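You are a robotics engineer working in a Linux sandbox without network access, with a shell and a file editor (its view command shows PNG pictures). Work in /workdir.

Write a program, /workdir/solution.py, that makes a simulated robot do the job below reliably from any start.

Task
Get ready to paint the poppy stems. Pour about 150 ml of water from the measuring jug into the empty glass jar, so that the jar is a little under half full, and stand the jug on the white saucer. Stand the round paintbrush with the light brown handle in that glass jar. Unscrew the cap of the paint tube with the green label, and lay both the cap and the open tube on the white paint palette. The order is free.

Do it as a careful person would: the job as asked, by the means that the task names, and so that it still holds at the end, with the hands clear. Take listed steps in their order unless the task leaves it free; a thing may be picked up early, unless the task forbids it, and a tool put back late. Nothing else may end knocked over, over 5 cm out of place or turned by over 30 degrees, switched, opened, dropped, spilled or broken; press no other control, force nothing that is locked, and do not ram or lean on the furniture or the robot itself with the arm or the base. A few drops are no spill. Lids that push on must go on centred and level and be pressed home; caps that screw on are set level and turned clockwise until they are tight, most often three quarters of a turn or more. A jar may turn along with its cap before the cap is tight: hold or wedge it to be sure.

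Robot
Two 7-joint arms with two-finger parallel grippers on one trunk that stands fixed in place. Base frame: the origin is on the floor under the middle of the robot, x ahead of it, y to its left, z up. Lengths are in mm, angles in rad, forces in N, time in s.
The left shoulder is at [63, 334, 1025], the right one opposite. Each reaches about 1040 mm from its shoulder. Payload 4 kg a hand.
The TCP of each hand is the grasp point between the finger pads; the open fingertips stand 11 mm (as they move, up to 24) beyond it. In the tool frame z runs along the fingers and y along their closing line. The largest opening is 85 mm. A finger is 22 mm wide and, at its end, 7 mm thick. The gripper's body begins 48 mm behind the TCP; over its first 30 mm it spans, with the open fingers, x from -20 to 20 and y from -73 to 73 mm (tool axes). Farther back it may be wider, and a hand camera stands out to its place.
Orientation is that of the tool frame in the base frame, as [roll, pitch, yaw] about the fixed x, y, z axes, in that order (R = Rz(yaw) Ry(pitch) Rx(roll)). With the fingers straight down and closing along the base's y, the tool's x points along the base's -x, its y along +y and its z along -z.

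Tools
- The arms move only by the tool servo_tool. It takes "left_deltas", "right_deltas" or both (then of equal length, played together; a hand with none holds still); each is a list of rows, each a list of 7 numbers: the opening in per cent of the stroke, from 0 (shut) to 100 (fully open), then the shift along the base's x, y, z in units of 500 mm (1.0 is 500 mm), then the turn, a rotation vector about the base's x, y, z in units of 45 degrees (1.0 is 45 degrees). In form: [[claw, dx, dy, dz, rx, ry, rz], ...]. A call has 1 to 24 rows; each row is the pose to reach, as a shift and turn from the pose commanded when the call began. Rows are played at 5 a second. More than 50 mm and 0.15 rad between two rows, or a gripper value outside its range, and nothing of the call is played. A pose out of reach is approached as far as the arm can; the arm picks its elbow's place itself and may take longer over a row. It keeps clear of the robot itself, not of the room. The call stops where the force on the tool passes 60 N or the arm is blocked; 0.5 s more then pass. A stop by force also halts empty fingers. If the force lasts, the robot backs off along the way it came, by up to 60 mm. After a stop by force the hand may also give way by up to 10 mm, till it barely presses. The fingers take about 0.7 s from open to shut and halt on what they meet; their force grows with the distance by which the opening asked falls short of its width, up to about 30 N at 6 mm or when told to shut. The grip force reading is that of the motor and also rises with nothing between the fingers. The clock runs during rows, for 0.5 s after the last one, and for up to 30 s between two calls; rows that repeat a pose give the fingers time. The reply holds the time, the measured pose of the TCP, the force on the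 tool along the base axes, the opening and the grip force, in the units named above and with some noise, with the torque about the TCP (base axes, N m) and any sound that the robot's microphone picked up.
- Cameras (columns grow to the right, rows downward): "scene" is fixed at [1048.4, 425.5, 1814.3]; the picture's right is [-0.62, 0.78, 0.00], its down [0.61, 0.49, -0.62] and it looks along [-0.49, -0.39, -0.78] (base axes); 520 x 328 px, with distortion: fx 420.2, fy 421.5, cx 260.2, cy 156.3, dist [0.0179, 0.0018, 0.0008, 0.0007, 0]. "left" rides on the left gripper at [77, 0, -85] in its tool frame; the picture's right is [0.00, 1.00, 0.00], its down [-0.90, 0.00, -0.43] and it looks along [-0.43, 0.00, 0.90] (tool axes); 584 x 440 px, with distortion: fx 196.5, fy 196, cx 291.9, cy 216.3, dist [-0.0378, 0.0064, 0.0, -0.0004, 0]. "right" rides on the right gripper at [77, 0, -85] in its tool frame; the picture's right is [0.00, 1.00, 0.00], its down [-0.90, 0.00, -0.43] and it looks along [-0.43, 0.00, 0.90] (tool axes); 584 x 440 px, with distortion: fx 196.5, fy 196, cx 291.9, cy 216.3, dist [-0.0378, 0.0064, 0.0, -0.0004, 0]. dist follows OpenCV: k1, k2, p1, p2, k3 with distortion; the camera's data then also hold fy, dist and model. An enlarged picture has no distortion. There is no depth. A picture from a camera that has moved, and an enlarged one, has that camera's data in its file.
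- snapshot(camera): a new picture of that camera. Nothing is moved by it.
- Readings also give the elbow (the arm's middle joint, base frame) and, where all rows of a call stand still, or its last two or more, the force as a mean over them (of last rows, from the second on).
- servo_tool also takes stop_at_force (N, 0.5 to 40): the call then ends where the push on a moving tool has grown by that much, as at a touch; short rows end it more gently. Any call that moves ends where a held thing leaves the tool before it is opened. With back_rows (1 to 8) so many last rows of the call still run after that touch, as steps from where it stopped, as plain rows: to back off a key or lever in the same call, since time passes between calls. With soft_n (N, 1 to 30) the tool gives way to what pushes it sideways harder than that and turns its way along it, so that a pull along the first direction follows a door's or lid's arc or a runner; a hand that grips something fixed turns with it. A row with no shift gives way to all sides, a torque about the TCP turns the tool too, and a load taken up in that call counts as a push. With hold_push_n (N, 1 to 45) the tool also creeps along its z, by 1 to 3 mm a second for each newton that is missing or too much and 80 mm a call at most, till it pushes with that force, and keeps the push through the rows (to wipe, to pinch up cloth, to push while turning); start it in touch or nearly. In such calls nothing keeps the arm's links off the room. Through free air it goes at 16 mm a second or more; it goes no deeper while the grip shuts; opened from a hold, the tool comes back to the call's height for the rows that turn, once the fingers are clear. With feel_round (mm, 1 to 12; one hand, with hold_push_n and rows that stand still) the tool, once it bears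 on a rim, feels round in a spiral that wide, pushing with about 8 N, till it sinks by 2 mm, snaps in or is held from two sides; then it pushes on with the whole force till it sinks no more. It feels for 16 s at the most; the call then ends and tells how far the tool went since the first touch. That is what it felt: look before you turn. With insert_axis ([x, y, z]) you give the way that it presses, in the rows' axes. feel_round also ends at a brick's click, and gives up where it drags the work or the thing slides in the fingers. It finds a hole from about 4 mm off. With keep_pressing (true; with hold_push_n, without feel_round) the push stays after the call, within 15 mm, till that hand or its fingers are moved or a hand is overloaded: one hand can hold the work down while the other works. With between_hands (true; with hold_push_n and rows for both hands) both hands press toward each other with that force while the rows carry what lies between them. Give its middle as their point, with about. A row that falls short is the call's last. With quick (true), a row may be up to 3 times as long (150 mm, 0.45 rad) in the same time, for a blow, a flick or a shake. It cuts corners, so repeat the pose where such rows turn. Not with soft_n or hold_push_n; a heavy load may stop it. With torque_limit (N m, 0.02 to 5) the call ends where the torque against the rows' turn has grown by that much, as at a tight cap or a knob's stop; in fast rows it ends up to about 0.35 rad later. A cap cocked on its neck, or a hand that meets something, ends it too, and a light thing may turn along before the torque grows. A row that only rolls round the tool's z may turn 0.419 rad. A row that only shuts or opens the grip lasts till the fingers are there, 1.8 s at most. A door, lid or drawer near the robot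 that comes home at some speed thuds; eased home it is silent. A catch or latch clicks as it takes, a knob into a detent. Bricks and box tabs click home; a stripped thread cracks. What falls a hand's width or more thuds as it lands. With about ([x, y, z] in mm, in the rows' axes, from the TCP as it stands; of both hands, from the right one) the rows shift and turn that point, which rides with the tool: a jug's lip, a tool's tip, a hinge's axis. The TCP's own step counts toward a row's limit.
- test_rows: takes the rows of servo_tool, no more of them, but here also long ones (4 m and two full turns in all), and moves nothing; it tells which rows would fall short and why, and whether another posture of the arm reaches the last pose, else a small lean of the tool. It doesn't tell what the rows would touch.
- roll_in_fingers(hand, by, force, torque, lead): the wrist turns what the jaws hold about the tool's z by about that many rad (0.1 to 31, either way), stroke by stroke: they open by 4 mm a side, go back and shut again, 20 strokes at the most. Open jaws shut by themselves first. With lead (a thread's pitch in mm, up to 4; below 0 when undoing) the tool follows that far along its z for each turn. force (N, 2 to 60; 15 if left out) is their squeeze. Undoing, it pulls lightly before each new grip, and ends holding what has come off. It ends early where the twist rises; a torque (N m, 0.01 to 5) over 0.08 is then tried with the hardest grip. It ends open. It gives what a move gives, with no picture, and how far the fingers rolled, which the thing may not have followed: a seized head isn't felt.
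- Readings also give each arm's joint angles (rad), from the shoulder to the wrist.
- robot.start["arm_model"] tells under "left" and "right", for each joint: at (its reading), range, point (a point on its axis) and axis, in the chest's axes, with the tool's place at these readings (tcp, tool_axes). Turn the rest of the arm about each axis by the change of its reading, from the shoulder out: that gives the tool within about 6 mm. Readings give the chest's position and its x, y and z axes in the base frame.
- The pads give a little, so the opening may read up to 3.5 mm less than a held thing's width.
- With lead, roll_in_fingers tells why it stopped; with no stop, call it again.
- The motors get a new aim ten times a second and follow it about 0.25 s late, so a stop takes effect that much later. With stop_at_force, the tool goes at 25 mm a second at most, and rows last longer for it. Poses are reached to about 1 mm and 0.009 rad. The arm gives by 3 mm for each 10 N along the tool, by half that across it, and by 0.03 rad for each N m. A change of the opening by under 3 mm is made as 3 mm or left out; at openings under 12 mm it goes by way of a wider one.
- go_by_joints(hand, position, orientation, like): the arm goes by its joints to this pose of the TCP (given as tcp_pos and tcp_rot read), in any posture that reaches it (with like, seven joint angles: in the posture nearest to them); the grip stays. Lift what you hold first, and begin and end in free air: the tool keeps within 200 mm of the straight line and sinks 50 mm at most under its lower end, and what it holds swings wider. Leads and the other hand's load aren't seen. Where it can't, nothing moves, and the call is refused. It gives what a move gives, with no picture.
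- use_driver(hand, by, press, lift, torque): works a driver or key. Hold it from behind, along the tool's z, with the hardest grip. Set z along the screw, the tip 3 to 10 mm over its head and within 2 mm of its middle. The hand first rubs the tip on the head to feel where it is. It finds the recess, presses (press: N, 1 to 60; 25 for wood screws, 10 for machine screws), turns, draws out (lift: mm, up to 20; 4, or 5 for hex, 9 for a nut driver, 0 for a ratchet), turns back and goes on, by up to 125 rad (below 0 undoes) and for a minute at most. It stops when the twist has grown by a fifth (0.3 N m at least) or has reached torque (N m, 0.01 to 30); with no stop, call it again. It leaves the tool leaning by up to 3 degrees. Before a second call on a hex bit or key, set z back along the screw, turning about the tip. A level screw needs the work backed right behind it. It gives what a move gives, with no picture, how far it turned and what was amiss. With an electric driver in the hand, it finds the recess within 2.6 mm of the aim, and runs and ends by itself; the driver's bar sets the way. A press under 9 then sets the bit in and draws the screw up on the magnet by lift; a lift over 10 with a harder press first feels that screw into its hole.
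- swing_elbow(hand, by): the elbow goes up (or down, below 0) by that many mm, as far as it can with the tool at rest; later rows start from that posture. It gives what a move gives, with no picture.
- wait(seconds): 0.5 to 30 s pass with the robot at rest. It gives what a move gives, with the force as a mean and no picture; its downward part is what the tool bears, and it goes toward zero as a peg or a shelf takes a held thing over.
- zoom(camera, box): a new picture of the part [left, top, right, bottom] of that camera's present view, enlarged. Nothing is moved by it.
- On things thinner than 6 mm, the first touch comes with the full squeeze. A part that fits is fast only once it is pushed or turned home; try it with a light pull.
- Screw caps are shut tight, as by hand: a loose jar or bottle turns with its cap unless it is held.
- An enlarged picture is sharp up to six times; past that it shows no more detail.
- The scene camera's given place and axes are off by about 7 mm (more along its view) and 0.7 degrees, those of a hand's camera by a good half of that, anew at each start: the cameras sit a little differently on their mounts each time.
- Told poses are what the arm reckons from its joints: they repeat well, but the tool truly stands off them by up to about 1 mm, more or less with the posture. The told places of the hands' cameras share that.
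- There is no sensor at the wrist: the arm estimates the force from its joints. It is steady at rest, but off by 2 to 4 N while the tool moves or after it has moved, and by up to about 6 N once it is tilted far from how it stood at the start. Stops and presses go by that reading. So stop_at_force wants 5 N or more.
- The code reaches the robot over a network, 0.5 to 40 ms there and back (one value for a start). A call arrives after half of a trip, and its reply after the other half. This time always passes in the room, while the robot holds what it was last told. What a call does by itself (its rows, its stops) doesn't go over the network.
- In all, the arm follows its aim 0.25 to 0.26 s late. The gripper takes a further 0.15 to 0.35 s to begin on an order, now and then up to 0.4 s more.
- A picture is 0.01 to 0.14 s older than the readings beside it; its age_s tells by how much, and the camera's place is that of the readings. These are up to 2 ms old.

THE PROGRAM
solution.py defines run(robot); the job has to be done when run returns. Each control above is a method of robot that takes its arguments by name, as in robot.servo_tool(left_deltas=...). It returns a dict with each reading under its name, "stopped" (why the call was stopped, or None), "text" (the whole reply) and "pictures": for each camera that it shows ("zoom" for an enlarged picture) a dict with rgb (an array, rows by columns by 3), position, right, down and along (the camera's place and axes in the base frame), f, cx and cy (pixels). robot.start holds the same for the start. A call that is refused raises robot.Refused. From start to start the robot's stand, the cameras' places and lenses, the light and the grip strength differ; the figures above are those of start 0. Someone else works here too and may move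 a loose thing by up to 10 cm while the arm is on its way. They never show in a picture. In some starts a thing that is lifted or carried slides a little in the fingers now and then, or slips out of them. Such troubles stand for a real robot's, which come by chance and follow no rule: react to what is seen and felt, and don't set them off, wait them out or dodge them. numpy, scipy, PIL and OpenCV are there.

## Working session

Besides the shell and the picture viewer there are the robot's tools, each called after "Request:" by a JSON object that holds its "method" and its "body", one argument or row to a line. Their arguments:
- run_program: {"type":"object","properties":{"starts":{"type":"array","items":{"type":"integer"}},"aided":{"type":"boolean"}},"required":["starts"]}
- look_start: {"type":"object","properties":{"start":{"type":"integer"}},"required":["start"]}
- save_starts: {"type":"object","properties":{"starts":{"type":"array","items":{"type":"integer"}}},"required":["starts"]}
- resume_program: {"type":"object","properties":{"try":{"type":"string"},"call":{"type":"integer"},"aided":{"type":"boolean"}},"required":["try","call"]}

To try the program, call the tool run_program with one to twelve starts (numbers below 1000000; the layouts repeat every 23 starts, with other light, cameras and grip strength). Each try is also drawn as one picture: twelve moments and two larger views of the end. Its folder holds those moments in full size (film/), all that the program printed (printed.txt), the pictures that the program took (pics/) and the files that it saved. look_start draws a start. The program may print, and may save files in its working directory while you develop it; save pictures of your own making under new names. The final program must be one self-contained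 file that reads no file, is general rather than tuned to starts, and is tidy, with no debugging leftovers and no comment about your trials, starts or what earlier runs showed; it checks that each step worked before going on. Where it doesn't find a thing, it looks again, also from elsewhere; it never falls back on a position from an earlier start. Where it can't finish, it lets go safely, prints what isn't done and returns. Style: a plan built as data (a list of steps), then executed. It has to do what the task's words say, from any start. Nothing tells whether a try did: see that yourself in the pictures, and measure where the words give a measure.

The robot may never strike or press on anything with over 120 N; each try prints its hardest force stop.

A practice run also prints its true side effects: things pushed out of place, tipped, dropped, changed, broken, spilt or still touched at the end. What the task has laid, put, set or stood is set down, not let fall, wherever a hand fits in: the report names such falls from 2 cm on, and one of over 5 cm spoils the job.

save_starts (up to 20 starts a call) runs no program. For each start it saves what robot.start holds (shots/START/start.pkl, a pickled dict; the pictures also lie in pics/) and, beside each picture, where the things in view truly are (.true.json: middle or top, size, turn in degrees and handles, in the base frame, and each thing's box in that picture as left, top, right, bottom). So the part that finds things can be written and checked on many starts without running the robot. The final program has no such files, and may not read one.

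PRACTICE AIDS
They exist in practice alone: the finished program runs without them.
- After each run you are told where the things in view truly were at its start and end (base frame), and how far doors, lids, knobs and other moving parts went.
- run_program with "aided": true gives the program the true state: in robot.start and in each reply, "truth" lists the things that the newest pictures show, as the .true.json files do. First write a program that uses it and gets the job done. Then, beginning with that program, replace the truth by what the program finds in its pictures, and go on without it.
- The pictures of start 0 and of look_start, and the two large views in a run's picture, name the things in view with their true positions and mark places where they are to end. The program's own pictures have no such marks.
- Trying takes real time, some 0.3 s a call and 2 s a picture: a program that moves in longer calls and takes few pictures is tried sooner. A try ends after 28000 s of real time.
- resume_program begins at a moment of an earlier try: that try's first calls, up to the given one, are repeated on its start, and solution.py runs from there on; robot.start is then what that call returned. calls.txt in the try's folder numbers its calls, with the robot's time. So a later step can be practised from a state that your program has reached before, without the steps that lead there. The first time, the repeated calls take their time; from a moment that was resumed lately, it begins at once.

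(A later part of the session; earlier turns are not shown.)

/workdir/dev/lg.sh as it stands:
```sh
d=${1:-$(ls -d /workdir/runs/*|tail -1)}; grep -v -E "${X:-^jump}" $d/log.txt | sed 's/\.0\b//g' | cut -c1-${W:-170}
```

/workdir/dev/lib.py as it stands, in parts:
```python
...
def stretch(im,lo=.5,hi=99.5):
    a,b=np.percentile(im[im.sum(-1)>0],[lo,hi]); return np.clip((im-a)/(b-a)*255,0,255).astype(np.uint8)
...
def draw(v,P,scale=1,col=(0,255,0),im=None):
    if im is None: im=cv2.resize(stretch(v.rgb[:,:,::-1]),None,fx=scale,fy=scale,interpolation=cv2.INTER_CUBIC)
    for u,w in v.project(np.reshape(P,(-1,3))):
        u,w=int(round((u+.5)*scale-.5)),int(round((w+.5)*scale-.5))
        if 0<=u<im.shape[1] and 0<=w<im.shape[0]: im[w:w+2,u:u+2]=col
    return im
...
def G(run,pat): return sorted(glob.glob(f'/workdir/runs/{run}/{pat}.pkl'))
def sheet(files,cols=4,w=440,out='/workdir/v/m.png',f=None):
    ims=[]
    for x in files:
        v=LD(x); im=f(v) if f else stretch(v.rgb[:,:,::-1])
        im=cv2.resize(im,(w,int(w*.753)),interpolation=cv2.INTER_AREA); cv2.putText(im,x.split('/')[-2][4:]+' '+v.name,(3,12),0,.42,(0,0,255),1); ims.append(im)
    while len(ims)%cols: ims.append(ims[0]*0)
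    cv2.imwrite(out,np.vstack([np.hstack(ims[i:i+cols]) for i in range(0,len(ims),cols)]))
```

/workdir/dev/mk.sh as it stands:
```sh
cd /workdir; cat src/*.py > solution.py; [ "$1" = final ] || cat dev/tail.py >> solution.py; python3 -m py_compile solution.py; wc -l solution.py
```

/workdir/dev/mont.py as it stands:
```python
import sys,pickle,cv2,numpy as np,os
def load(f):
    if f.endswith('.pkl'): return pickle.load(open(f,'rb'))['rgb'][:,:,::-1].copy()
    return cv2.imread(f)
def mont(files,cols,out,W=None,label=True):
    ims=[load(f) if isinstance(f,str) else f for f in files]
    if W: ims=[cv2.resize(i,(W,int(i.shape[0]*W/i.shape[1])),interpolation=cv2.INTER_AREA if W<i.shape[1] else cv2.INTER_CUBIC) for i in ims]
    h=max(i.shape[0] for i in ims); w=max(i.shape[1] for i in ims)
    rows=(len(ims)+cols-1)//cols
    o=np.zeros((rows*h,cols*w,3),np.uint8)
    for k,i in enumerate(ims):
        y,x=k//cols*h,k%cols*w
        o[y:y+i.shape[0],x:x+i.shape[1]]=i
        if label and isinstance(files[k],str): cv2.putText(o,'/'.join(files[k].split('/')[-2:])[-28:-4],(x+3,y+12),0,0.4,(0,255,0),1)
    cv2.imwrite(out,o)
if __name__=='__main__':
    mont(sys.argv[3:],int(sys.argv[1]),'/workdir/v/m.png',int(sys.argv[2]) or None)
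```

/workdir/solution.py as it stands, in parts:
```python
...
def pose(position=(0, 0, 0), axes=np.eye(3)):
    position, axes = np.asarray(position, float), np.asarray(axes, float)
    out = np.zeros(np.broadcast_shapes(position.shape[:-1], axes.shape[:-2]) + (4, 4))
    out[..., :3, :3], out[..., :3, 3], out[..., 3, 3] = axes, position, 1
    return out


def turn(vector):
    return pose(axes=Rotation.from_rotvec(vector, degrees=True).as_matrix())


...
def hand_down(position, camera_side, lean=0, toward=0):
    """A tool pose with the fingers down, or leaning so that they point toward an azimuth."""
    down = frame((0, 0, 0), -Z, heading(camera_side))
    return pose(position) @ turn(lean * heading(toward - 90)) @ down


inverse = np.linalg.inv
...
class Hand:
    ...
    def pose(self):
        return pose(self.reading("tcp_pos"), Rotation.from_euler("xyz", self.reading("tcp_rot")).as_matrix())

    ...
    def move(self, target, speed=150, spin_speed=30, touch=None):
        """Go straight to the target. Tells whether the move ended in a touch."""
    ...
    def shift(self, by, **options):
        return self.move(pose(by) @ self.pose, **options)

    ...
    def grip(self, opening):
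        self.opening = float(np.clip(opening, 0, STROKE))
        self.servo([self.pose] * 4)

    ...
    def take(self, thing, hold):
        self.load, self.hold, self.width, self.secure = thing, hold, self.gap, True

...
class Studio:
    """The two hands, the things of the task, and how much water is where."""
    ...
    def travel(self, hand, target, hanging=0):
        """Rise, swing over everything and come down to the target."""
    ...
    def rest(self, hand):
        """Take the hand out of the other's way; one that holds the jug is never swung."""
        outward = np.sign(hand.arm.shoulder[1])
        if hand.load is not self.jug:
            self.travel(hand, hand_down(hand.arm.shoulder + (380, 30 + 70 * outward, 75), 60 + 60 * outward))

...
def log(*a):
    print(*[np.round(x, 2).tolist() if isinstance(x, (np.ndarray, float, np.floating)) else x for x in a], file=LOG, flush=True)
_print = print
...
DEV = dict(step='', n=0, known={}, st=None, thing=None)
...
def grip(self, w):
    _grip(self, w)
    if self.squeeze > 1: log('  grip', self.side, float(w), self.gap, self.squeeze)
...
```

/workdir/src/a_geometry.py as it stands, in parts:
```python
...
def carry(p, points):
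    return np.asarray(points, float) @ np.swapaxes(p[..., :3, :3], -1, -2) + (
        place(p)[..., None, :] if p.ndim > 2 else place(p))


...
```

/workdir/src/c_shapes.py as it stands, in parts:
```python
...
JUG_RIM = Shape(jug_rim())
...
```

```bash
cd /workdir && W=200 bash dev/lg.sh runs/036_start24 | head -75; cat > dev/t8.py <<'E'
exec(open('/workdir/dev/lib.py').read())
def f(v):
    p,h,g=v.pic['hands']['right']
    return draw(v,carry(p@h,JUG_RIM.points)) if h is not None else stretch(v.rgb[:,:,::-1])
sheet(G('036_start24','01[3-9]*')+G('036_start24','02[0-4]*'),cols=4,f=f)
E
python3 dev/t8.py
```

```text
look_round 0 cpu 0
find_saucer 71.7 cpu 28
  see 010_find_saucer_r saucer True 0.68 shift 1.4 err [-0.6 -1.3  1.2] 0
take_jug 100 cpu 28
  see 011_take_jug_r glass jar True 0.76 shift 0.5 err [ 0.1 -0.6  1.2] 0
  see 012_take_jug_r measuring jug True 0.41 shift 2 err [-0.1  0.1  1.2] 0.4
  see 013_take_jug_r measuring jug True 0.42 shift 1.5 err [-0.6  1.3  1.2] 0
  grip right 0 49.3 38.2
  inhand 116.1 g jug [-0, -60, 43] z 857 -90 2 gap 48.7 37
  follow 014_take_jug_r [0.32] [0.09] tcp [-80, 2, 113] err [-4.4  1.7 -0.9] was [0.4 1.7 2.1] tilt 3.1/2
bring_jug_to_jar 116.1 cpu 29
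  see 015_bring_jug_to_jar_l glass jar True 0.52 shift 1.3 err [1.1 0.3 1.2] 0
  see 016_bring_jug_to_jar_l glass jar True 0.55 shift 1.4 err [1.2 0.2 1.2] 0
  follow 017_bring_jug_to_jar_r [0.22, 0] [0.22, 0] tcp [-80, 2, 113] err [-4.6  1.1 -1.2] was [-4.6  1.1 -1.2] tilt 0.1/2
PRINT bring_jug_to_jar: the measuring jug is not seen in the fingers
take_jug 130.2 cpu 29
  see 019_take_jug_r glass jar True 0.76 shift 0.1 err [ 0.  -0.5  1.2] 0
  see 020_take_jug_r measuring jug True 0.46 shift 8.1 err [-1.5  0.6  1.2] -1
  see 021_take_jug_r measuring jug True 0.42 shift 0.7 err [-1.   1.1  1.2] -0
  grip right 0 49.3 38.3
  follow 022_take_jug_r [0.34] [0.1] tcp [-78, -4, 116] err [-7.1  0.7 -1.6] was [-0.3  0.8  1.6] tilt 2/1
bring_jug_to_jar 166 cpu 30
  see 023_bring_jug_to_jar_l glass jar True 0.54 shift 1.2 err [ 1.1 -0.2  1.2] 0
  see 024_bring_jug_to_jar_l glass jar True 0.55 shift 1.4 err [ 1.4 -0.1  1.2] 0
  follow 025_bring_jug_to_jar_r [0.17, 0] [0.17, 0] tcp [-78, -4, 116] err [-7.3 -1.4 -1.5] was [-7.3 -1.4 -1.5] tilt 0.1/2
PRINT bring_jug_to_jar: the measuring jug is not seen in the fingers
take_jug 179.7 cpu 31
  see 027_take_jug_r glass jar True 0.76 shift 0.1 err [ 0.1 -0.6  1.2] 0
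  see 028_take_jug_r measuring jug True 0.4 shift 8 err [-1.   0.4  1.2] 1.1
  see 029_take_jug_r measuring jug True 0.44 shift 0.8 err [-0.5  1.   1.2] 0
  grip right 0 49.3 37.9
  inhand 216 g jug [0, -60, 69] z 828 -99 4 gap 47.6 38.4
  follow 030_take_jug_r [0.42] [-0.02] tcp [-80, -6, 143] err [-5.2  3.6 -2.9] was [ 0.3  2.  29.1] tilt 2.7/4
PRINT take_jug: the jug has slid down in the fingers
take_jug 216 cpu 32
MOVED 223.8 measuring jug [549, -355, 825] -97 -> [549, -356, 822] -101 0 tcp [443, 435, 1100] [540, -416, 891]
  see 031_take_jug_r glass jar True 0.76 shift 0.1 err [ 0.1 -0.6  1.2] 0
  see 032_take_jug_r measuring jug True 0.41 shift 7.3 err [-1.   0.8  1.2] -0.5
  see 033_take_jug_r measuring jug True 0.39 shift 2.1 err [0.9 1.7 1.2] -0
  grip right 0 49.3 38.6
  inhand 241.2 g jug [1, -61, 42] z 857 -101 2 gap 48.7 37.2
  follow 034_take_jug_r [0.36] [0.06] tcp [-81, -4, 117] err [-13.3   5.1  -4. ] was [-1.   1.8  1.2] tilt 6/2
bring_jug_to_jar 241.2 cpu 32
  see 035_bring_jug_to_jar_l glass jar True 0.54 shift 1.4 err [ 1.4 -0.1  1.2] 0
  inhand 252.8 g jug [-6, -58, 71] z 835 -82 3 gap 48.1 38
  see 036_bring_jug_to_jar_l glass jar True 0.55 shift 1.6 err [ 1.6 -0.   1.2] 0
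  follow 037_bring_jug_to_jar_r [0, 0] [0, 0] tcp [-81, -4, 117] err [-9.3  3.5 24.7] was [-9.3  3.5 24.7] tilt 0.1/3
PRINT bring_jug_to_jar: the measuring jug is not seen in the fingers
take_jug 255.4 cpu 33
  stop 260.3 in row 7 (right hand): the force on the tool changed [538.5, -421.9, 891.5]
  see 039_take_jug_r glass jar True 0.76 shift 0.3 err [ 0.1 -0.8  1.2] 0
  see 040_take_jug_r measuring jug True 0.43 shift 11.7 err [-1.1  0.4  1.2] -0.6
  see 041_take_jug_r measuring jug True 0.35 shift 2.3 err [1.3 0.7 1.2] -0
  grip right 0 49.3 37.7
  inhand 287.7 g jug [0, -61, 43] z 856 -104 2 gap 48.7 37.7
  follow 042_take_jug_r [0.27] [0.06] tcp [-77, -3, 116] err [-6.5  1.7 -1.8] was [-0.3  0.5  1.9] tilt 2.2/2
stand_jug 287.7 cpu 34
  follow 043_stand_jug_r [0.32] [0.21] tcp [-79, -7, 118] err [-9.9  3.6 -3.9] was [-6.5  1.7 -1.8] tilt 3.8/2
  inhand 294.1 g jug [1, -61, 47] z 858 160 4 gap 48.7 35.4
  inhand 296.4 g jug [2, -60, 50] z 856 139 4 gap 48.1 34
  follow 044_stand_jug_r [0.39] [0.01] tcp [-81, -20, 147] err [ 14.7   8.2 -28.7] was [9.9 6.6 3. ] tilt 5.4/4
PRINT stand_jug: the jug has slid down in the fingers
take_jug 297.4 cpu 34
MOVED 311.2 measuring jug [574, -373, 848] -99 -> [576, -380, 822] -82 0 tcp [443, 434, 1100] [560, -432, 896]
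  see 045_take_jug_r glass jar True 0.76 shift 0.3 err [-0.1 -0.6  1.2] 0
  see 046_take_jug_r measuring jug True 0.35 shift 21.3 err [0.1 0.2 1.2] 8.5
  see 047_take_jug_r measuring jug True 0.43 shift 1.5 err [1.2 0.4 1.2] 0
MOVED 328.4 measuring jug [576, -380, 822] -82 -> [586, -400, 825] -87 2 tcp [443, 434, 1100] [606, -435, 867]
  grip right 0 5.2 37.5
PRINT take_jug: the fingers closed to 5.2 mm, not on the jug's wall and handle
MOVED 330.7 measuring jug [586, -400, 825] -87 -> [585, -401, 822] -90 0 tcp [443, 434, 1100] [606, -435, 867]
take_jug 330.7 cpu 35
  see 048_take_jug_r glass jar True 0.76 shift 0.4 err [-0.2 -0.9  1.2] 0
  see 049_take_jug_r measuring jug False 0.14 shift 14.8 err [6.1 8.4 1.2] 27.2
  see 051_take_jug_r measuring jug True 0.42 shift 0.6 err [-0.4  0.3  1.2] 37.1
```

View /workdir/v/m.png

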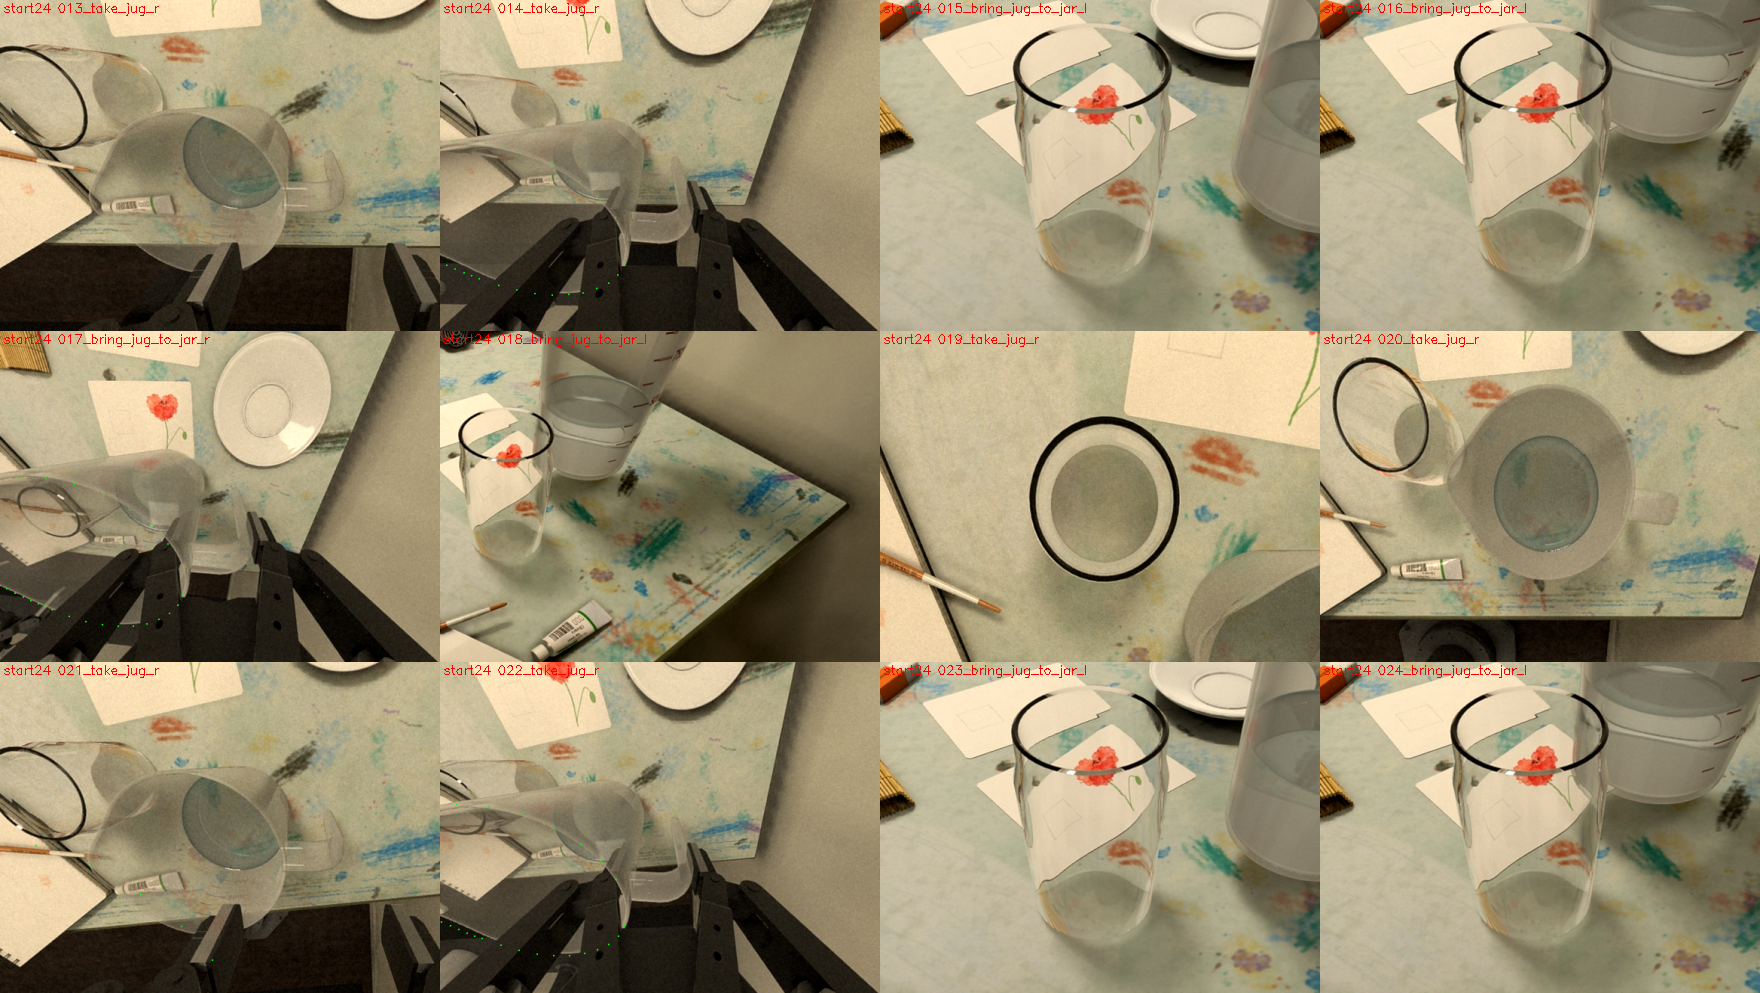

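```bash
cd /workdir && for s in 3 30 31; do echo == $s; W=150 bash dev/lg.sh runs/036_start$s | grep -E "inhand|REFUSED|PRINT|MOVED|see.*measuring jug|see.*saucer" | cut -c1-135| sed 's/measuring //'; done
```

```text
== 3
  see 010_find_saucer_r saucer True 0.7 shift 1.8 err [1.2 3.1 1.6] 0
  see 012_take_jug_r jug True 0.41 shift 1.1 err [-1.4 -2.9  1.6] 0.2
  see 013_take_jug_r jug True 0.44 shift 2.3 err [-0.5 -0.8  1.6] 0
  inhand 117.6 g jug [-2, -61, 44] z 855 -91 2 gap 49 20.7
PRINT bring_jug_to_jar: the jug is not seen in the fingers
  see 020_take_jug_r jug True 0.47 shift 9.4 err [-1.9 -2.   1.6] -0.4
  see 021_take_jug_r jug True 0.45 shift 0.8 err [-1.2 -1.9  1.6] -0
PRINT bring_jug_to_jar: the jug is not seen in the fingers
MOVED 186.8 jug [596, -302, 825] -104 -> [596, -303, 822] -107 0 tcp [491, -54, 848] [581, -360, 868]
  see 028_take_jug_r jug True 0.47 shift 11.9 err [-0.9 -2.3  1.6] -0.9
  see 029_take_jug_r jug True 0.39 shift 0.7 err [-1.2 -1.7  1.6] -0
  inhand 213.2 g jug [-1, -58, 72] z 828 -108 5 gap 47.6 21.6
PRINT take_jug: the jug has slid down in the fingers
MOVED 221.1 jug [599, -308, 828] -108 -> [636, -355, 823] -12 0 tcp [441, 435, 1100] [577, -363, 900]
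  see 032_take_jug_r jug False 0.08 shift 3 err [ 31.2 -57.1   1.6] -115.8
  see 034_take_jug_r jug True 0.44 shift 0.8 err [-4.   0.8  1.6] 28.4
  see 035_take_jug_r jug True 0.44 shift 1.6 err [-2.5  1.2  1.6] 0
MOVED 242.9 jug [637, -355, 822] -14 -> [660, -351, 823] -15 0 tcp [441, 435, 1100] [700, -334, 865]
PRINT take_jug: the fingers closed to 5.4 mm, not on the jug's wall and handle
  see 037_take_jug_r jug False 0.11 shift 7.7 err [18.5  3.3  1.6] 24.8
  see 039_take_jug_r jug True 0.47 shift 0.4 err [-3.2  0.6  1.6] -46.8
  see 040_take_jug_r jug True 0.45 shift 1.7 err [-1.4  0.6  1.6] -0
MOVED 269.8 jug [661, -351, 822] -15 -> [673, -372, 823] -15 0 tcp [441, 435, 1100] [685, -417, 864]
PRINT take_jug: the fingers closed to 6.1 mm, not on the jug's wall and handle
  see 042_take_jug_r jug False 0.15 shift 6 err [  9.6 -13.6   1.6] -47.8
  see 044_take_jug_r jug True 0.51 shift 0.6 err [-4.2  0.3  1.6] 0.3
  see 045_take_jug_r jug True 0.51 shift 1.8 err [-2.6  1.2  1.6] 0
MOVED 293.8 jug [673, -373, 822] -15 -> [676, -373, 823] -15 0 tcp [441, 435, 1100] [736, -390, 864]
  inhand 296.3 g jug [0, -62, 44] z 856 -15 2 gap 49 20.6
MOVED 296.3 saucer [780, -410, 760] -90 -> [784, -412, 760] -90 0 tcp [441, 435, 1100] [738, -389, 900]
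  see 049_stand_jug_r saucer False 0.18 shift 2.3 err [0.5 1.1 1.6] 0
  see 050_stand_jug_r saucer True 0.68 shift 3 err [-0.3  2.1  1.6] 0
PRINT stand_jug: the saucer was not under the jug
  see 052_take_jug_r jug True 0.54 shift 6.4 err [-4.2  0.4  1.6] -0.1
  see 053_take_jug_r jug True 0.47 shift 2 err [-2.2  0.9  1.6] -0
MOVED 349.4 jug [679, -370, 822] -20 -> [682, -372, 823] -19 0 tcp [441, 435, 1100] [740, -393, 864]
MOVED 351.1 saucer [785, -412, 760] -90 -> [788, -413, 760] -91 0 tcp [441, 435, 1100] [741, -394, 899]
  see 057_stand_jug_r saucer False 0.09 shift 2.4 err [ 1.2 -1.7  1.6] 0
  inhand 371.3 g jug [1, -60, 49] z 859 -20 4 gap 48.3 20.1
MOVED 377.4 jug [690, -363, 826] -20 -> [691, -362, 822] -23 0 tcp [441, 435, 1100] [746, -390, 872]
  see 058_stand_jug_r saucer True 0.69 shift 8.3 err [0.6 3.4 1.6] 0
PRINT stand_jug: the saucer was not under the jug
  see 060_take_jug_r jug True 0.5 shift 15.3 err [-3.6  0.2  1.6] -1.2
PRINT take_jug: the right arm can't reach [ 751. -389.  974.]
  inhand 419.4  tube [-16, -2, 18] z 795 3 87 gap 20.1 3.5
  inhand 489.9 e cap [0, 0, 17] z 960 -54 58 gap 12.2 21.5
MOVED 514.4 tube cap [572, 404, 769] 89 -> [573, 404, 766] 90 0 tcp [571, 404, 785] [519, 2, 943]
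  inhand 539.6  tube [-17, 1, 16] z 944 -35 84 gap 20.1 3.6
  inhand 546.3  tube [-17, 0, 13] z 768 -36 87 gap 20.1 2.5
  inhand 593.6 brush [-57, 1, 20] z 810 168 90 gap 4.8 18.6
  inhand 610.6 brush [-58, -2, 19] z 954 -30 27 gap 4.8 18.8
MOVED 626.6 round paintbrush [645, -153, 832] -30 -> [644, -151, 825] -34 32 tcp [445, -23, 991] [650, -146, 892]
PRINT Not done: 150 ml of water are in the jar; the jug stands on the saucer
== 30
  see 010_find_saucer_r saucer True 0.7 shift 0.7 err [ 1.3 -1.1  2. ] 0
  see 012_take_jug_r jug True 0.42 shift 1.4 err [-1.7  0.3  2. ] -0.4
  see 013_take_jug_r jug True 0.43 shift 1.2 err [-1.4  1.2  2. ] -0
  inhand 120.3 g jug [1, -60, 61] z 840 -90 3 gap 48.4 37.6
PRINT bring_jug_to_jar: the jug is not seen in the fingers
  see 020_take_jug_r jug True 0.44 shift 0.6 err [-2.6  0.   2. ] -0.9
  see 021_take_jug_r jug True 0.43 shift 1.6 err [-2.   1.5  2. ] -0
  inhand 171.1 g jug [1, -60, 42] z 857 -90 2 gap 48.8 36
  inhand 182.4 g jug [-8, -53, 82] z 828 -94 10 gap 4.4 34.9
PRINT bring_jug_to_jar: stopped in row 8 (right hand): the held thing left the tool
MOVED 185.6 jug [597, -357, 828] -94 -> [595, -355, 826] -92 8 tcp [439, -105, 849] [609, -412, 909]
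MOVED 195.6 jug [595, -355, 826] -92 -> [594, -358, 822] -90 0 tcp [443, 435, 1100] [609, -412, 965]
  see 025_take_jug_r jug True 0.43 shift 12.8 err [-2.  -0.3  2. ] -0.1
  see 026_take_jug_r jug True 0.36 shift 1.5 err [-1.1  0.8  2. ] -0
  inhand 210.4 g jug [0, -61, 42] z 857 -90 1 gap 48.8 36
PRINT bring_jug_to_jar: the jug is not seen in the fingers
MOVED 231.1 jug [605, -365, 825] -91 -> [608, -366, 823] -93 0 tcp [439, -105, 850] [602, -426, 868]
  see 033_take_jug_r jug True 0.48 shift 15.9 err [-1.5  0.   2. ] 13.5
  see 034_take_jug_r jug True 0.39 shift 2 err [-0.9  1.8  2. ] 0
MOVED 255.5 jug [608, -366, 823] -93 -> [614, -388, 825] -101 3 tcp [443, 434, 1100] [625, -427, 868]
PRINT take_jug: the fingers closed to 5.2 mm, not on the jug's wall and handle
  see 036_take_jug_r jug True 0.43 shift 25.5 err [-2.5  0.5  2. ] 28.5
  see 037_take_jug_r jug True 0.33 shift 1.8 err [-2.5  2.4  2. ] 0
MOVED 273.7 jug [614, -389, 823] -104 -> [618, -412, 824] -104 2 tcp [443, 434, 1100] [636, -450, 867]
PRINT take_jug: the fingers closed to 4.4 mm, not on the jug's wall and handle
  see 039_take_jug_r jug False 0.11 shift 8.7 err [15.1 19.1  2. ] 36.8
  see 041_take_jug_r jug True 0.42 shift 1 err [-2.7 -0.4  2. ] 103.5
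  see 042_take_jug_r jug True 0.39 shift 1.1 err [-3.3  0.6  2. ] 0
MOVED 298.6 jug [619, -414, 822] -105 -> [643, -415, 823] -103 1 tcp [443, 434, 1100] [700, -403, 868]
MOVED 298.6 saucer [732, -462, 760] -89 -> [758, -475, 760] -102 0 tcp [443, 434, 1100] [700, -403, 868]
PRINT take_jug: the fingers closed to 4 mm, not on the jug's wall and handle
  see 044_take_jug_r jug False 0.1 shift 4.1 err [-10.4  20.2   2. ] 110.6
  see 046_take_jug_r jug True 0.41 shift 0.7 err [-2.5 -0.6  2. ] 91.7
  see 047_take_jug_r jug True 0.42 shift 1.4 err [-3.1  0.6  2. ] 0
MOVED 328.4 jug [643, -415, 823] -103 -> [665, -420, 824] -104 2 tcp [443, 434, 1100] [721, -417, 868]
MOVED 328.4 saucer [758, -475, 760] -102 -> [770, -481, 760] -106 0 tcp [443, 434, 1100] [721, -417, 868]
PRINT take_jug: the fingers closed to 5.2 mm, not on the jug's wall and handle
  see 049_take_jug_r jug True 0.38 shift 23.9 err [-2.  -0.6  2. ] 90
PRINT take_jug: the right arm can't reach [ 745. -425.  974.]
  inhand 364.1  tube [-15, 0, 18] z 794 2 87 gap 20 4.9
  inhand 435 e cap [0, -1, 15] z 964 -55 57 gap 12.4 37.7
  inhand 450.2 e cap [3, 1, 15] z 952 90 2 gap 12.4 37.4
MOVED 459.4 tube cap [523, 355, 770] 90 -> [521, 354, 766] 89 0 tcp [521, 356, 785] [519, 2, 944]
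  inhand 491.3  tube [-14, 0, 14] z 768 -36 87 gap 20 5
  inhand 537.5 brush [-60, -0, 20] z 809 168 90 gap 4.8 34
MOVED 570 round paintbrush [594, -204, 831] -30 -> [594, -201, 825] -34 32 tcp [393, -73, 992] [599, -195, 894]
PRINT Not done: 150 ml of water are in the jar; the jug stands on the saucer
== 31
  see 010_find_saucer_r saucer True 0.71 shift 0.9 err [0.2 0.  1.8] 0
  see 012_take_jug_r jug True 0.45 shift 0.6 err [-0.9 -1.1  1.8] -0.2
  see 013_take_jug_r jug True 0.41 shift 1.6 err [-0.9  0.4  1.8] -0
  inhand 115.8 g jug [-1, -61, 44] z 856 -91 2 gap 48.8 26.8
PRINT bring_jug_to_jar: the jug is not seen in the fingers
  see 020_take_jug_r jug True 0.47 shift 11.5 err [-1.1 -1.4  1.8] -0.8
  see 021_take_jug_r jug True 0.45 shift 1.6 err [-0.2 -0.   1.8] -0
PRINT bring_jug_to_jar: the jug is not seen in the fingers
  see 028_take_jug_r jug True 0.45 shift 11.2 err [-1.4 -1.5  1.8] -1.1
  see 029_take_jug_r jug True 0.45 shift 2 err [-0.4  0.4  1.8] -0
  inhand 223.5 g jug [-0, -60, 49] z 859 -83 5 gap 48.8 26.3
PRINT bring_jug_to_jar: the jug has slid down in the fingers
MOVED 234.6 jug [556, -306, 869] -103 -> [566, -315, 822] -102 0 tcp [439, -53, 849] [535, -367, 911]
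  see 036_take_jug_r jug True 0.52 shift 21.6 err [-2.1 -1.   1.8] 0.1
  see 037_take_jug_r jug True 0.38 shift 1.4 err [-1.4  0.3  1.8] 0
  inhand 259.2 g jug [-1, -61, 44] z 856 -102 2 gap 48.8 26.5
PRINT bring_jug_to_jar: the jug is not seen in the fingers
MOVED 280.9 jug [574, -322, 825] -106 -> [578, -323, 822] -109 0 tcp [438, -55, 849] [555, -380, 867]
  see 044_take_jug_r jug True 0.53 shift 16 err [-2.1 -1.1  1.8] 0.2
  see 045_take_jug_r jug True 0.43 shift 0.4 err [-1.8 -0.8  1.8] 0
MOVED 305.6 jug [578, -323, 822] -109 -> [577, -326, 823] -109 0 tcp [444, 434, 1100] [558, -384, 865]
  inhand 315.8 g jug [-1, -55, 65] z 842 130 7 gap 50.4 25.2
PRINT stand_jug: the jug has slid down in the fingers
  inhand 322.4 g jug [-1, -58, 65] z 859 -132 3 gap 48.4 26.7
MOVED 330.5 jug [580, -327, 825] -112 -> [580, -329, 822] -112 0 tcp [444, 434, 1100] [557, -385, 885]
  see 050_take_jug_r jug True 0.52 shift 7.6 err [-1.4 -1.6  1.8] -0.1
  see 051_take_jug_r jug True 0.44 shift 0.7 err [-0.9 -1.2  1.8] -0
  inhand 350.1 g jug [-1, -61, 44] z 856 -113 2 gap 48.8 26.7
PRINT stand_jug: the jug has slid down in the fingers
MOVED 374.1 jug [595, -345, 864] -117 -> [595, -359, 822] -119 0 tcp [444, 434, 1100] [568, -394, 912]
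  see 056_take_jug_r jug False 0.12 shift 8.1 err [21.8 35.5  1.8] 5.9
  see 058_take_jug_r jug True 0.49 shift 0.7 err [-0.6 -1.   1.8] -0.3
  see 059_take_jug_r jug True 0.45 shift 1.1 err [-1.1  0.   1.8] -0
PRINT stand_jug: the jug has slid down in the fingers
MOVED 414.9 jug [610, -378, 865] -125 -> [601, -408, 822] -92 0 tcp [444, 434, 1100] [576, -424, 914]
MOVED 414.9 saucer [730, -410, 760] -90 -> [734, -412, 760] -92 0 tcp [444, 434, 1100] [576, -424, 914]
  see 064_take_jug_r jug False 0.06 shift 1.7 err [44.7 -1.2  1.8] -61.1
  see 066_take_jug_r jug True 0.5 shift 0.2 err [-2.1 -0.4  1.8] -0.7
  see 067_take_jug_r jug True 0.43 shift 1.7 err [-0.4 -0.1  1.8] -0
  inhand 436.1 g jug [0, -59, 72] z 827 -92 5 gap 48 27
PRINT take_jug: the jug has slid down in the fingers
  inhand 438.2 g jug [-1, -34, 109] z 822 -99 0 gap 5.9 1.3
PRINT take_tube: stopped in row 5 (right hand): the held thing left the tool
  inhand 463.8  tube [-15, -0, 18] z 794 2 87 gap 20 3.1
  inhand 534.1 e cap [2, 1, 19] z 964 -57 56 gap 12.3 28.2
  inhand 547.6 e cap [1, 1, 17] z 1060 93 3 gap 12.3 27.4
MOVED 558.2 tube cap [522, 403, 770] 90 -> [520, 402, 766] 90 0 tcp [522, 404, 787] [520, 2, 943]
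  inhand 587.6  tube [-17, 0, 17] z 778 -34 80 gap 20 2.9
  inhand 590.2  tube [-15, -1, 14] z 768 -35 87 gap 20 2.8
  inhand 637.1 brush [-58, 1, 20] z 809 168 90 gap 4.8 24.9
  inhand 653.8 brush [-62, -1, 20] z 963 -30 26 gap 4.4 24.5
MOVED 671.2 round paintbrush [594, -154, 829] -30 -> [594, -151, 825] -33 32 tcp [394, -22, 992] [600, -144, 891]
PRINT Not done: 150 ml of water are in the jar; the jug stands on the saucer
```

```bash
cd /workdir && cat > dev/gj.py <<'E'
# ---- jug grasp statistics
def run(robot):
    st = Studio(robot); h = st.right; st.rest(st.left); out = []
    def true():
        t = DEV['known']['measuring jug']; return pose([*t['centre'][:2], 750]) @ turn([0, 0, t['yaw'] + 180]) @ pose([15.5, 0, 0])
    def loc():
        t = DEV['known']['measuring jug']; return carry(inverse(h.pose), t['centre']), t['tilt']
    h.grip(66); home = true()
    st.travel(h, pose(60 * Z) @ home @ hand_down((-77.5, 0, 123), -90))
    for k in range(18):
        z = DEPTHS[k % len(DEPTHS)]; G = hand_down((-77.5, 0, z), -90); J = true(); row = []
        try:
            h.move(pose(60 * Z) @ J @ G); h.move(J @ G, speed=60); h.grip(0); l0, _ = loc(); h.take(st.jug, inverse(h.pose) @ J); row.append(f'{h.gap:.1f}')
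            def note(): l, t = loc(); row.append(f'{(l - l0)[2]:.0f}/{t}')
            h.shift(36 * Z, speed=45); note()
            h.move(pose((0, 0, 36)) @ home @ turn(20 * Z) @ G, speed=70, spin_speed=20); note()
            P = pose((0, 0, 80)) @ home @ pose((0, 0, 72)) @ turn(48 * Y) @ pose((0, 0, -72)) @ G
            h.move(pose((0, 0, 80)) @ home @ G, speed=70); h.move(P, spin_speed=12); note()
            h.move(pose((0, 0, 80)) @ home @ G, spin_speed=12); note()
            h.move(pose((0, 0, 36)) @ home @ G, speed=70)
            h.move(pose((0, 0, 0)) @ home @ G, speed=20, touch=7)
        except Failed as e: row.append(str(e)[-22:])
        h.load = None; h.grip(66); h.shift(60 * Z)
        out.append((z, ' '.join(row)))
    _print(h.squeeze)
    for z, r in sorted(out, key=lambda p: p[0]): log('STAT', z, r)
DEPTHS = (112, 120, 127)
E
bash dev/mk.sh; cat dev/gj.py >> solution.py
```

```text
1390 solution.py
```

Request:
{"method": "run_program", "body": {
  "starts": [3,30,14,16],
  "aided": true
}}

```text
start 3: the program ran to its end; ended at 486 s after 214 calls; force stops 0; side effects: none; picture: runs/037_start3/film.png
truly, at the start (base frame, mm): measuring jug middle [580.0, -295.0, 822.0], turned -90.0 degrees; glass jar middle [640.0, -160.0, 802.0], turned -90.0 degrees; saucer middle [780.0, -410.0, 760.0], turned -90.0 degrees; round paintbrush middle [578.0, -26.0, 769.0], turned 168.0 degrees; sap green paint tube middle [511.0, -143.0, 757.0], turned 1.0 degrees; paint palette middle [517.0, 366.0, 765.0], turned -84.0 degrees; poppy page middle [589.0, 69.0, 765.0], turned to -0.0 degrees (shut 0.0, open 160.0); sketchbook middle [583.0, 80.0, 761.0], turned -61.0 degrees; tube cap middle [510.0, -104.0, 759.0],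 turned 1.0 degrees; palette lid middle [516.0, 362.0, 754.0], turned -84.0 degrees
truly, at the end (base frame, mm): measuring jug middle [579.0, -296.0, 822.0], turned -88.0 degrees; glass jar middle [640.0, -160.0, 802.0], turned -90.0 degrees; saucer middle [780.0, -410.0, 760.0], turned -90.0 degrees; round paintbrush middle [578.0, -26.0, 769.0], turned 168.0 degrees; sap green paint tube middle [511.0, -143.0, 757.0], turned 1.0 degrees; paint palette middle [517.0, 366.0, 765.0], turned -84.0 degrees; poppy study card middle [750.0, -230.0, 750.0], turned -86.0 degrees; tube cap middle [510.0, -104.0, 759.0], turned 1.0 degrees; palette lid middle [516.0, 362.0, 754.0], turned -84.0 degrees; blank watercolour card middle [880.0, -240.0, 750.0], turned -93.0 degrees; pencil sketch middle [564.0, 641.0, 750.0], its own corners [[447.0, 780.0, 751.0], [472.0, 484.0, 750.0], [681.0, 502.0, 750.0], [656.0, 798.0, 750.0]], 100% lying open
truly, parts that move: poppy page turns from 0 (shut) to 160 (open) degrees: -0 at the start, -0 to -0 on the way, -0 at the end; bamboo slats turns from 115 (shut) to 0 (open) degrees: 115.5 at the start, 115.5 to 115.5 on the way, 115.5 at the end; bamboo slats turns from 30 (shut) to 0 (open) degrees: -0 at the start, -0 to -0 on the way, -0 at the end; bamboo slats turns from 62 (shut) to 0 (open) degrees: 62.3 at the start, 62.3 to 62.3 on the way, 62.3 at the end; bamboo slats turns from 30 (shut) to 0 (open) degrees: 2.3 at the start, 2.3 to 2.3 on the way, 2.3 at the end; bamboo slats turns from 115 (shut) to 0 (open) degrees: 115.5 at the start, 115.5 to 115.5 on the way, 115.5 at the end
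0.0

start 30: the program ran to its end; ended at 483 s after 213 calls; force stops 0; side effects: spilled 10 ml or g; something was spilt; picture: runs/037_start30/film.png
truly, at the start (base frame, mm): measuring jug middle [530.0, -345.0, 822.0], turned -90.0 degrees; glass jar middle [590.0, -210.0, 802.0], turned -90.0 degrees; saucer middle [730.0, -460.0, 760.0], turned -90.0 degrees; round paintbrush middle [528.0, -76.0, 769.0], turned 168.0 degrees; sap green paint tube middle [461.0, -193.0, 757.0], turned 1.0 degrees; paint palette middle [467.0, 316.0, 765.0], turned -84.0 degrees; poppy page middle [539.0, 19.0, 765.0], turned to -0.0 degrees (shut 0.0, open 160.0); sketchbook middle [533.0, 30.0, 761.0], turned -61.0 degrees
truly, at the end (base frame, mm): measuring jug middle [530.0, -345.0, 822.0], turned -89.0 degrees; glass jar middle [590.0, -210.0, 802.0], turned -90.0 degrees; saucer middle [730.0, -460.0, 760.0], turned -90.0 degrees; round paintbrush middle [528.0, -76.0, 769.0], turned 168.0 degrees; sap green paint tube middle [461.0, -193.0, 757.0], turned 1.0 degrees; paint palette middle [467.0, 316.0, 765.0], turned -84.0 degrees; poppy study card middle [700.0, -280.0, 750.0], turned -86.0 degrees; tube cap middle [460.0, -154.0, 759.0], turned 1.0 degrees; palette lid middle [466.0, 312.0, 754.0], turned -84.0 degrees; blank watercolour card middle [830.0, -290.0, 750.0], turned -93.0 degrees; pencil sketch middle [514.0, 591.0, 750.0], its own corners [[397.0, 730.0, 751.0], [422.0, 434.0, 750.0], [631.0, 452.0, 750.0], [606.0, 748.0, 750.0]], 100% lying open
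truly, parts that move: poppy page turns from 0 (shut) to 160 (open) degrees: -0 at the start, -0 to -0 on the way, -0 at the end; bamboo slats turns from 115 (shut) to 0 (open) degrees: 115.5 at the start, 115.5 to 115.5 on the way, 115.5 at the end; bamboo slats turns from 62 (shut) to 0 (open) degrees: 62.3 at the start, 62.3 to 62.3 on the way, 62.3 at the end; bamboo slats turns from 30 (shut) to 0 (open) degrees: 2.3 at the start, 2.3 to 2.3 on the way, 2.3 at the end; bamboo slats turns from 115 (shut) to 0 (open) degrees: 115.5 at the start, 115.5 to 115.5 on the way, 115.5 at the end
0.2

start 14: the program ran to its end; ended at 501 s after 220 calls; force stops 0; side effects: none; picture: runs/037_start14/film.png
truly, at the start (base frame, mm): measuring jug middle [530.0, -345.0, 822.0], turned -90.0 degrees; glass jar middle [590.0, -210.0, 802.0], turned -90.0 degrees; saucer middle [730.0, -460.0, 760.0], turned -90.0 degrees; round paintbrush middle [528.0, -76.0, 769.0], turned 168.0 degrees; sap green paint tube middle [461.0, -193.0, 757.0], turned 1.0 degrees; paint palette middle [467.0, 316.0, 765.0], turned -84.0 degrees; poppy page middle [539.0, 19.0, 765.0], turned to -0.0 degrees (shut 0.0, open 160.0); sketchbook middle [533.0, 30.0, 761.0], turned -61.0 degrees; violet paint tube middle [712.0, 125.0, 760.0], turned 6.0 degrees; terracotta water pot middle [695.0, 230.0, 795.0], turned -90.0 degrees; cobalt blue paint tube middle [739.0, 128.0, 765.0], turned -41.0 degrees; mauve paint tube middle [748.0, 105.0, 767.0], turned -51.0 degrees; orange paint tube middle [737.0, 55.0, 754.0], turned -82.0 degrees; tube cap middle [754.0, 83.0, 760.0], turned 97.0 degrees; wooden paint box middle [749.0, 124.0, 765.0], turned -84.0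 degrees; lemon yellow paint tube middle [752.0, 44.0, 757.0], turned -80.0 degrees
truly, at the end (base frame, mm): measuring jug middle [530.0, -345.0, 822.0], turned -90.0 degrees; glass jar middle [590.0, -210.0, 802.0], turned -90.0 degrees; saucer middle [730.0, -460.0, 760.0], turned -90.0 degrees; round paintbrush middle [528.0, -76.0, 769.0], turned 168.0 degrees; sap green paint tube middle [461.0, -193.0, 757.0], turned 1.0 degrees; paint palette middle [467.0, 316.0, 765.0], turned -84.0 degrees; poppy study card middle [700.0, -280.0, 750.0], turned -86.0 degrees; tube cap middle [460.0, -154.0, 759.0], turned 1.0 degrees; palette lid middle [466.0, 312.0, 754.0], turned -84.0 degrees; blank watercolour card middle [830.0, -290.0, 750.0], turned -93.0 degrees; pencil sketch middle [514.0, 591.0, 750.0], its own corners [[397.0, 730.0, 751.0], [422.0, 434.0, 750.0], [631.0, 452.0, 750.0], [606.0, 748.0, 750.0]], 100% lying open
truly, parts that move: poppy page turns from 0 (shut) to 160 (open) degrees: -0 at the start, -0 to -0 on the way, -0 at the end; bamboo slats turns from 115 (shut) to 0 (open) degrees: 115.5 at the start, 115.5 to 115.5 on the way, 115.5 at the end; bamboo slats turns from 62 (shut) to 0 (open) degrees: 62.3 at the start, 62.3 to 62.3 on the way, 62.3 at the end; bamboo slats turns from 115 (shut) to 0 (open) degrees: 115.5 at the start, 115.5 to 115.5 on the way, 115.5 at the end; bamboo slats turns from 30 (shut) to 0 (open) degrees: 2.3 at the start, 2.3 to 2.3 on the way, 2.3 at the end
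0.1

start 16: the program ran to its end; ended at 497 s after 220 calls; force stops 0; side effects: none; picture: runs/037_start16/film.png
truly, at the start (base frame, mm): measuring jug middle [530.0, -345.0, 822.0], turned -90.0 degrees; glass jar middle [590.0, -210.0, 802.0], turned -90.0 degrees; saucer middle [730.0, -460.0, 760.0], turned -90.0 degrees; round paintbrush middle [528.0, -76.0, 769.0], turned 168.0 degrees; sap green paint tube middle [461.0, -193.0, 757.0], turned 1.0 degrees; paint palette middle [467.0, 316.0, 765.0], turned -84.0 degrees; poppy page middle [539.0, 19.0, 765.0], turned to -0.0 degrees (shut 0.0, open 160.0); sketchbook middle [533.0, 30.0, 761.0], turned -61.0 degrees; tube cap middle [460.0, -154.0, 759.0], turned 1.0 degrees; violet paint tube middle [712.0, 125.0, 760.0], turned 6.0 degrees; orange paint tube middle [737.0, 55.0, 754.0], turned -82.0 degrees; mauve paint tube middle [748.0, 105.0, 767.0], turned -51.0 degrees; lemon yellow paint tube middle [752.0, 44.0, 757.0], turned -80.0 degrees; cobalt blue paint tube middle [739.0, 128.0, 765.0], turned -41.0 degrees; tube cap middle [754.0, 83.0, 760.0], turned 97.0 degrees; deep yellow paint tube middle [757.0, 27.0, 755.0], turned -75.0 degrees
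truly, at the end (base frame, mm): measuring jug middle [530.0, -345.0, 822.0], turned -89.0 degrees; glass jar middle [590.0, -210.0, 802.0], turned -90.0 degrees; saucer middle [730.0, -460.0, 760.0], turned -90.0 degrees; round paintbrush middle [528.0, -76.0, 769.0], turned 168.0 degrees; sap green paint tube middle [461.0, -193.0, 757.0], turned 1.0 degrees; paint palette middle [467.0, 316.0, 765.0], turned -84.0 degrees; poppy study card middle [700.0, -280.0, 750.0], turned -86.0 degrees; tube cap middle [460.0, -154.0, 759.0], turned 1.0 degrees; palette lid middle [466.0, 312.0, 754.0], turned -84.0 degrees; blank watercolour card middle [830.0, -290.0, 750.0], turned -93.0 degrees; pencil sketch middle [514.0, 591.0, 750.0], its own corners [[397.0, 730.0, 751.0], [422.0, 434.0, 750.0], [631.0, 452.0, 750.0], [606.0, 748.0, 750.0]], 100% lying open
truly, parts that move: poppy page turns from 0 (shut) to 160 (open) degrees: -0 at the start, -0 to -0 on the way, -0 at the end; bamboo slats turns from 115 (shut) to 0 (open) degrees: 115.5 at the start, 115.5 to 115.5 on the way, 115.5 at the end; bamboo slats turns from 30 (shut) to 0 (open) degrees: -0 at the start, -0 to -0 on the way, -0 at the end; bamboo slats turns from 62 (shut) to 0 (open) degrees: 62.3 at the start, 62.3 to 62.3 on the way, 62.3 at the end; bamboo slats turns from 115 (shut) to 0 (open) degrees: 115.5 at the start, 115.5 to 115.5 on the way, 115.5 at the end; bamboo slats turns from 30 (shut) to 0 (open) degrees: 2.3 at the start, 2.3 to 2.3 on the way, 2.3 at the end
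0.0
```

```bash
cd /workdir && for d in runs/037_*; do echo $d $(grep -m1 grip $d/log.txt); grep STAT $d/log.txt | cut -c6-; done
```

```text
runs/037_start14 grip right 0.0 49.6 40.6
112 49.6 1/1 1/1 1/49 1/1
112 49.6 1/2 0/1 -0/48 0/1
112 49.6 0/1 0/1 -0/49 0/1
112 49.3 0/1 0/1 1/49 1/1
112 49.6 1/1 -0/1 -0/49 0/1
112 49.3 0/1 1/1 1/49 1/2
120 49.3 1/1 2/1 1/49 1/1
120 49.3 2/0 1/1 1/48 1/1
120 49.3 2/1 1/0 1/48 2/1
120 49.3 1/1 2/1 1/49 2/1
120 49.3 1/1 2/1 2/48 2/1
120 49.3 1/1 1/1 1/49 1/1
127 48.7 0/0 1/0 0/48 1/1
127 48.7 0/0 0/0 1/48 1/1
127 48.7 0/0 1/0 0/48 1/0
127 48.7 1/0 0/1 0/48 1/1
127 48.7 1/1 1/1 1/49 1/1
127 48.7 0/0 0/0 -0/48 1/0
runs/037_start16 grip right 0.0 49.6 38.7
112 49.6 0/1 0/1 -0/49 1/2
112 49.6 -0/1 0/1 0/49 -0/2
112 49.6 1/2 2/1 1/49 1/1
112 49.6 1/2 2/1 1/49 2/2
112 49.6 2/1 1/1 1/48 1/2
112 49.6 0/1 1/2 0/49 1/2
120 49.3 0/1 0/0 1/48 1/0
120 49.3 1/1 2/1 1/48 2/1
120 49.3 0/1 1/1 0/48 2/1
120 49.3 1/1 1/1 1/48 1/1
120 49.3 1/1 1/1 1/49 2/1
120 49.3 1/0 1/0 1/48 1/1
127 48.7 1/1 2/2 2/49 2/2
127 48.7 1/0 1/0 -0/48 0/0
127 48.7 1/0 1/0 0/48 1/0
127 48.7 2/2 2/2 2/49 2/2
127 48.7 0/1 0/1 1/48 1/1
127 48.7 0/0 1/0 0/48 0/0
runs/037_start3 grip right 0.0 49.6 21.7
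112 49.6 3/2 3/2 15/52 14/5
112 49.3 1/2 9/4 9/52 9/4
112 49.3 1/1 1/2 1/49 1/2
112 49.6 2/2 2/2 2/50 2/2
112 49.6 2/1 2/1 2/50 2/2
112 49.6 2/2 2/2 2/50 3/2
120 49.3 3/2 3/2 4/49 3/2
120 49.3 3/1 3/1 7/51 7/3
120 49.3 2/2 2/2 2/49 3/2
120 49.3 3/2 2/2 3/49 8/5
120 49.3 1/2 2/2 2/49 1/2
120 49.3 ld thing left the tool
127 49.0 1/1 2/1 2/48 2/1
127 49.0 1/2 1/1 2/49 2/2
127 49.0 1/1 8/4 11/52 11/4
127 49.0 2/1 2/1 2/49 2/1
127 49.0 1/1 1/1 6/51 6/4
127 49.0 1/1 1/1 1/49 1/2
runs/037_start30 grip right 0.0 49.2 37.7
112 49.2 1/1 1/1 1/49 1/2
112 49.6 0/1 1/1 9/52 9/4
112 49.6 1/1 -0/1 -0/49 0/1
112 49.6 0/1 0/1 -0/49 0/1
112 49.6 1/2 0/2 6/51 6/3
112 49.6 1/2 1/1 1/49 1/2
120 49.2 27/1 28/1 27/48 27/1
120 49.2 2/1 2/1 ld thing left the tool
120 49.2 1/1 2/1 1/48 1/1
120 49.2 1/0 1/1 1/48 5/4
120 49.2 2/1 1/1 2/48 2/1
120 49.2 1/1 1/2 1/49 1/2
127 48.8 1/1 1/1 ld thing left the tool
127 48.8 -0/0 0/0 1/48 0/0
127 48.8 1/0 1/1 1/47 1/0
127 48.8 0/1 1/1 1/49 2/2
127 48.8 1/0 1/0 1/48 0/0
127 48.8 0/0 1/0 0/48 0/0
```

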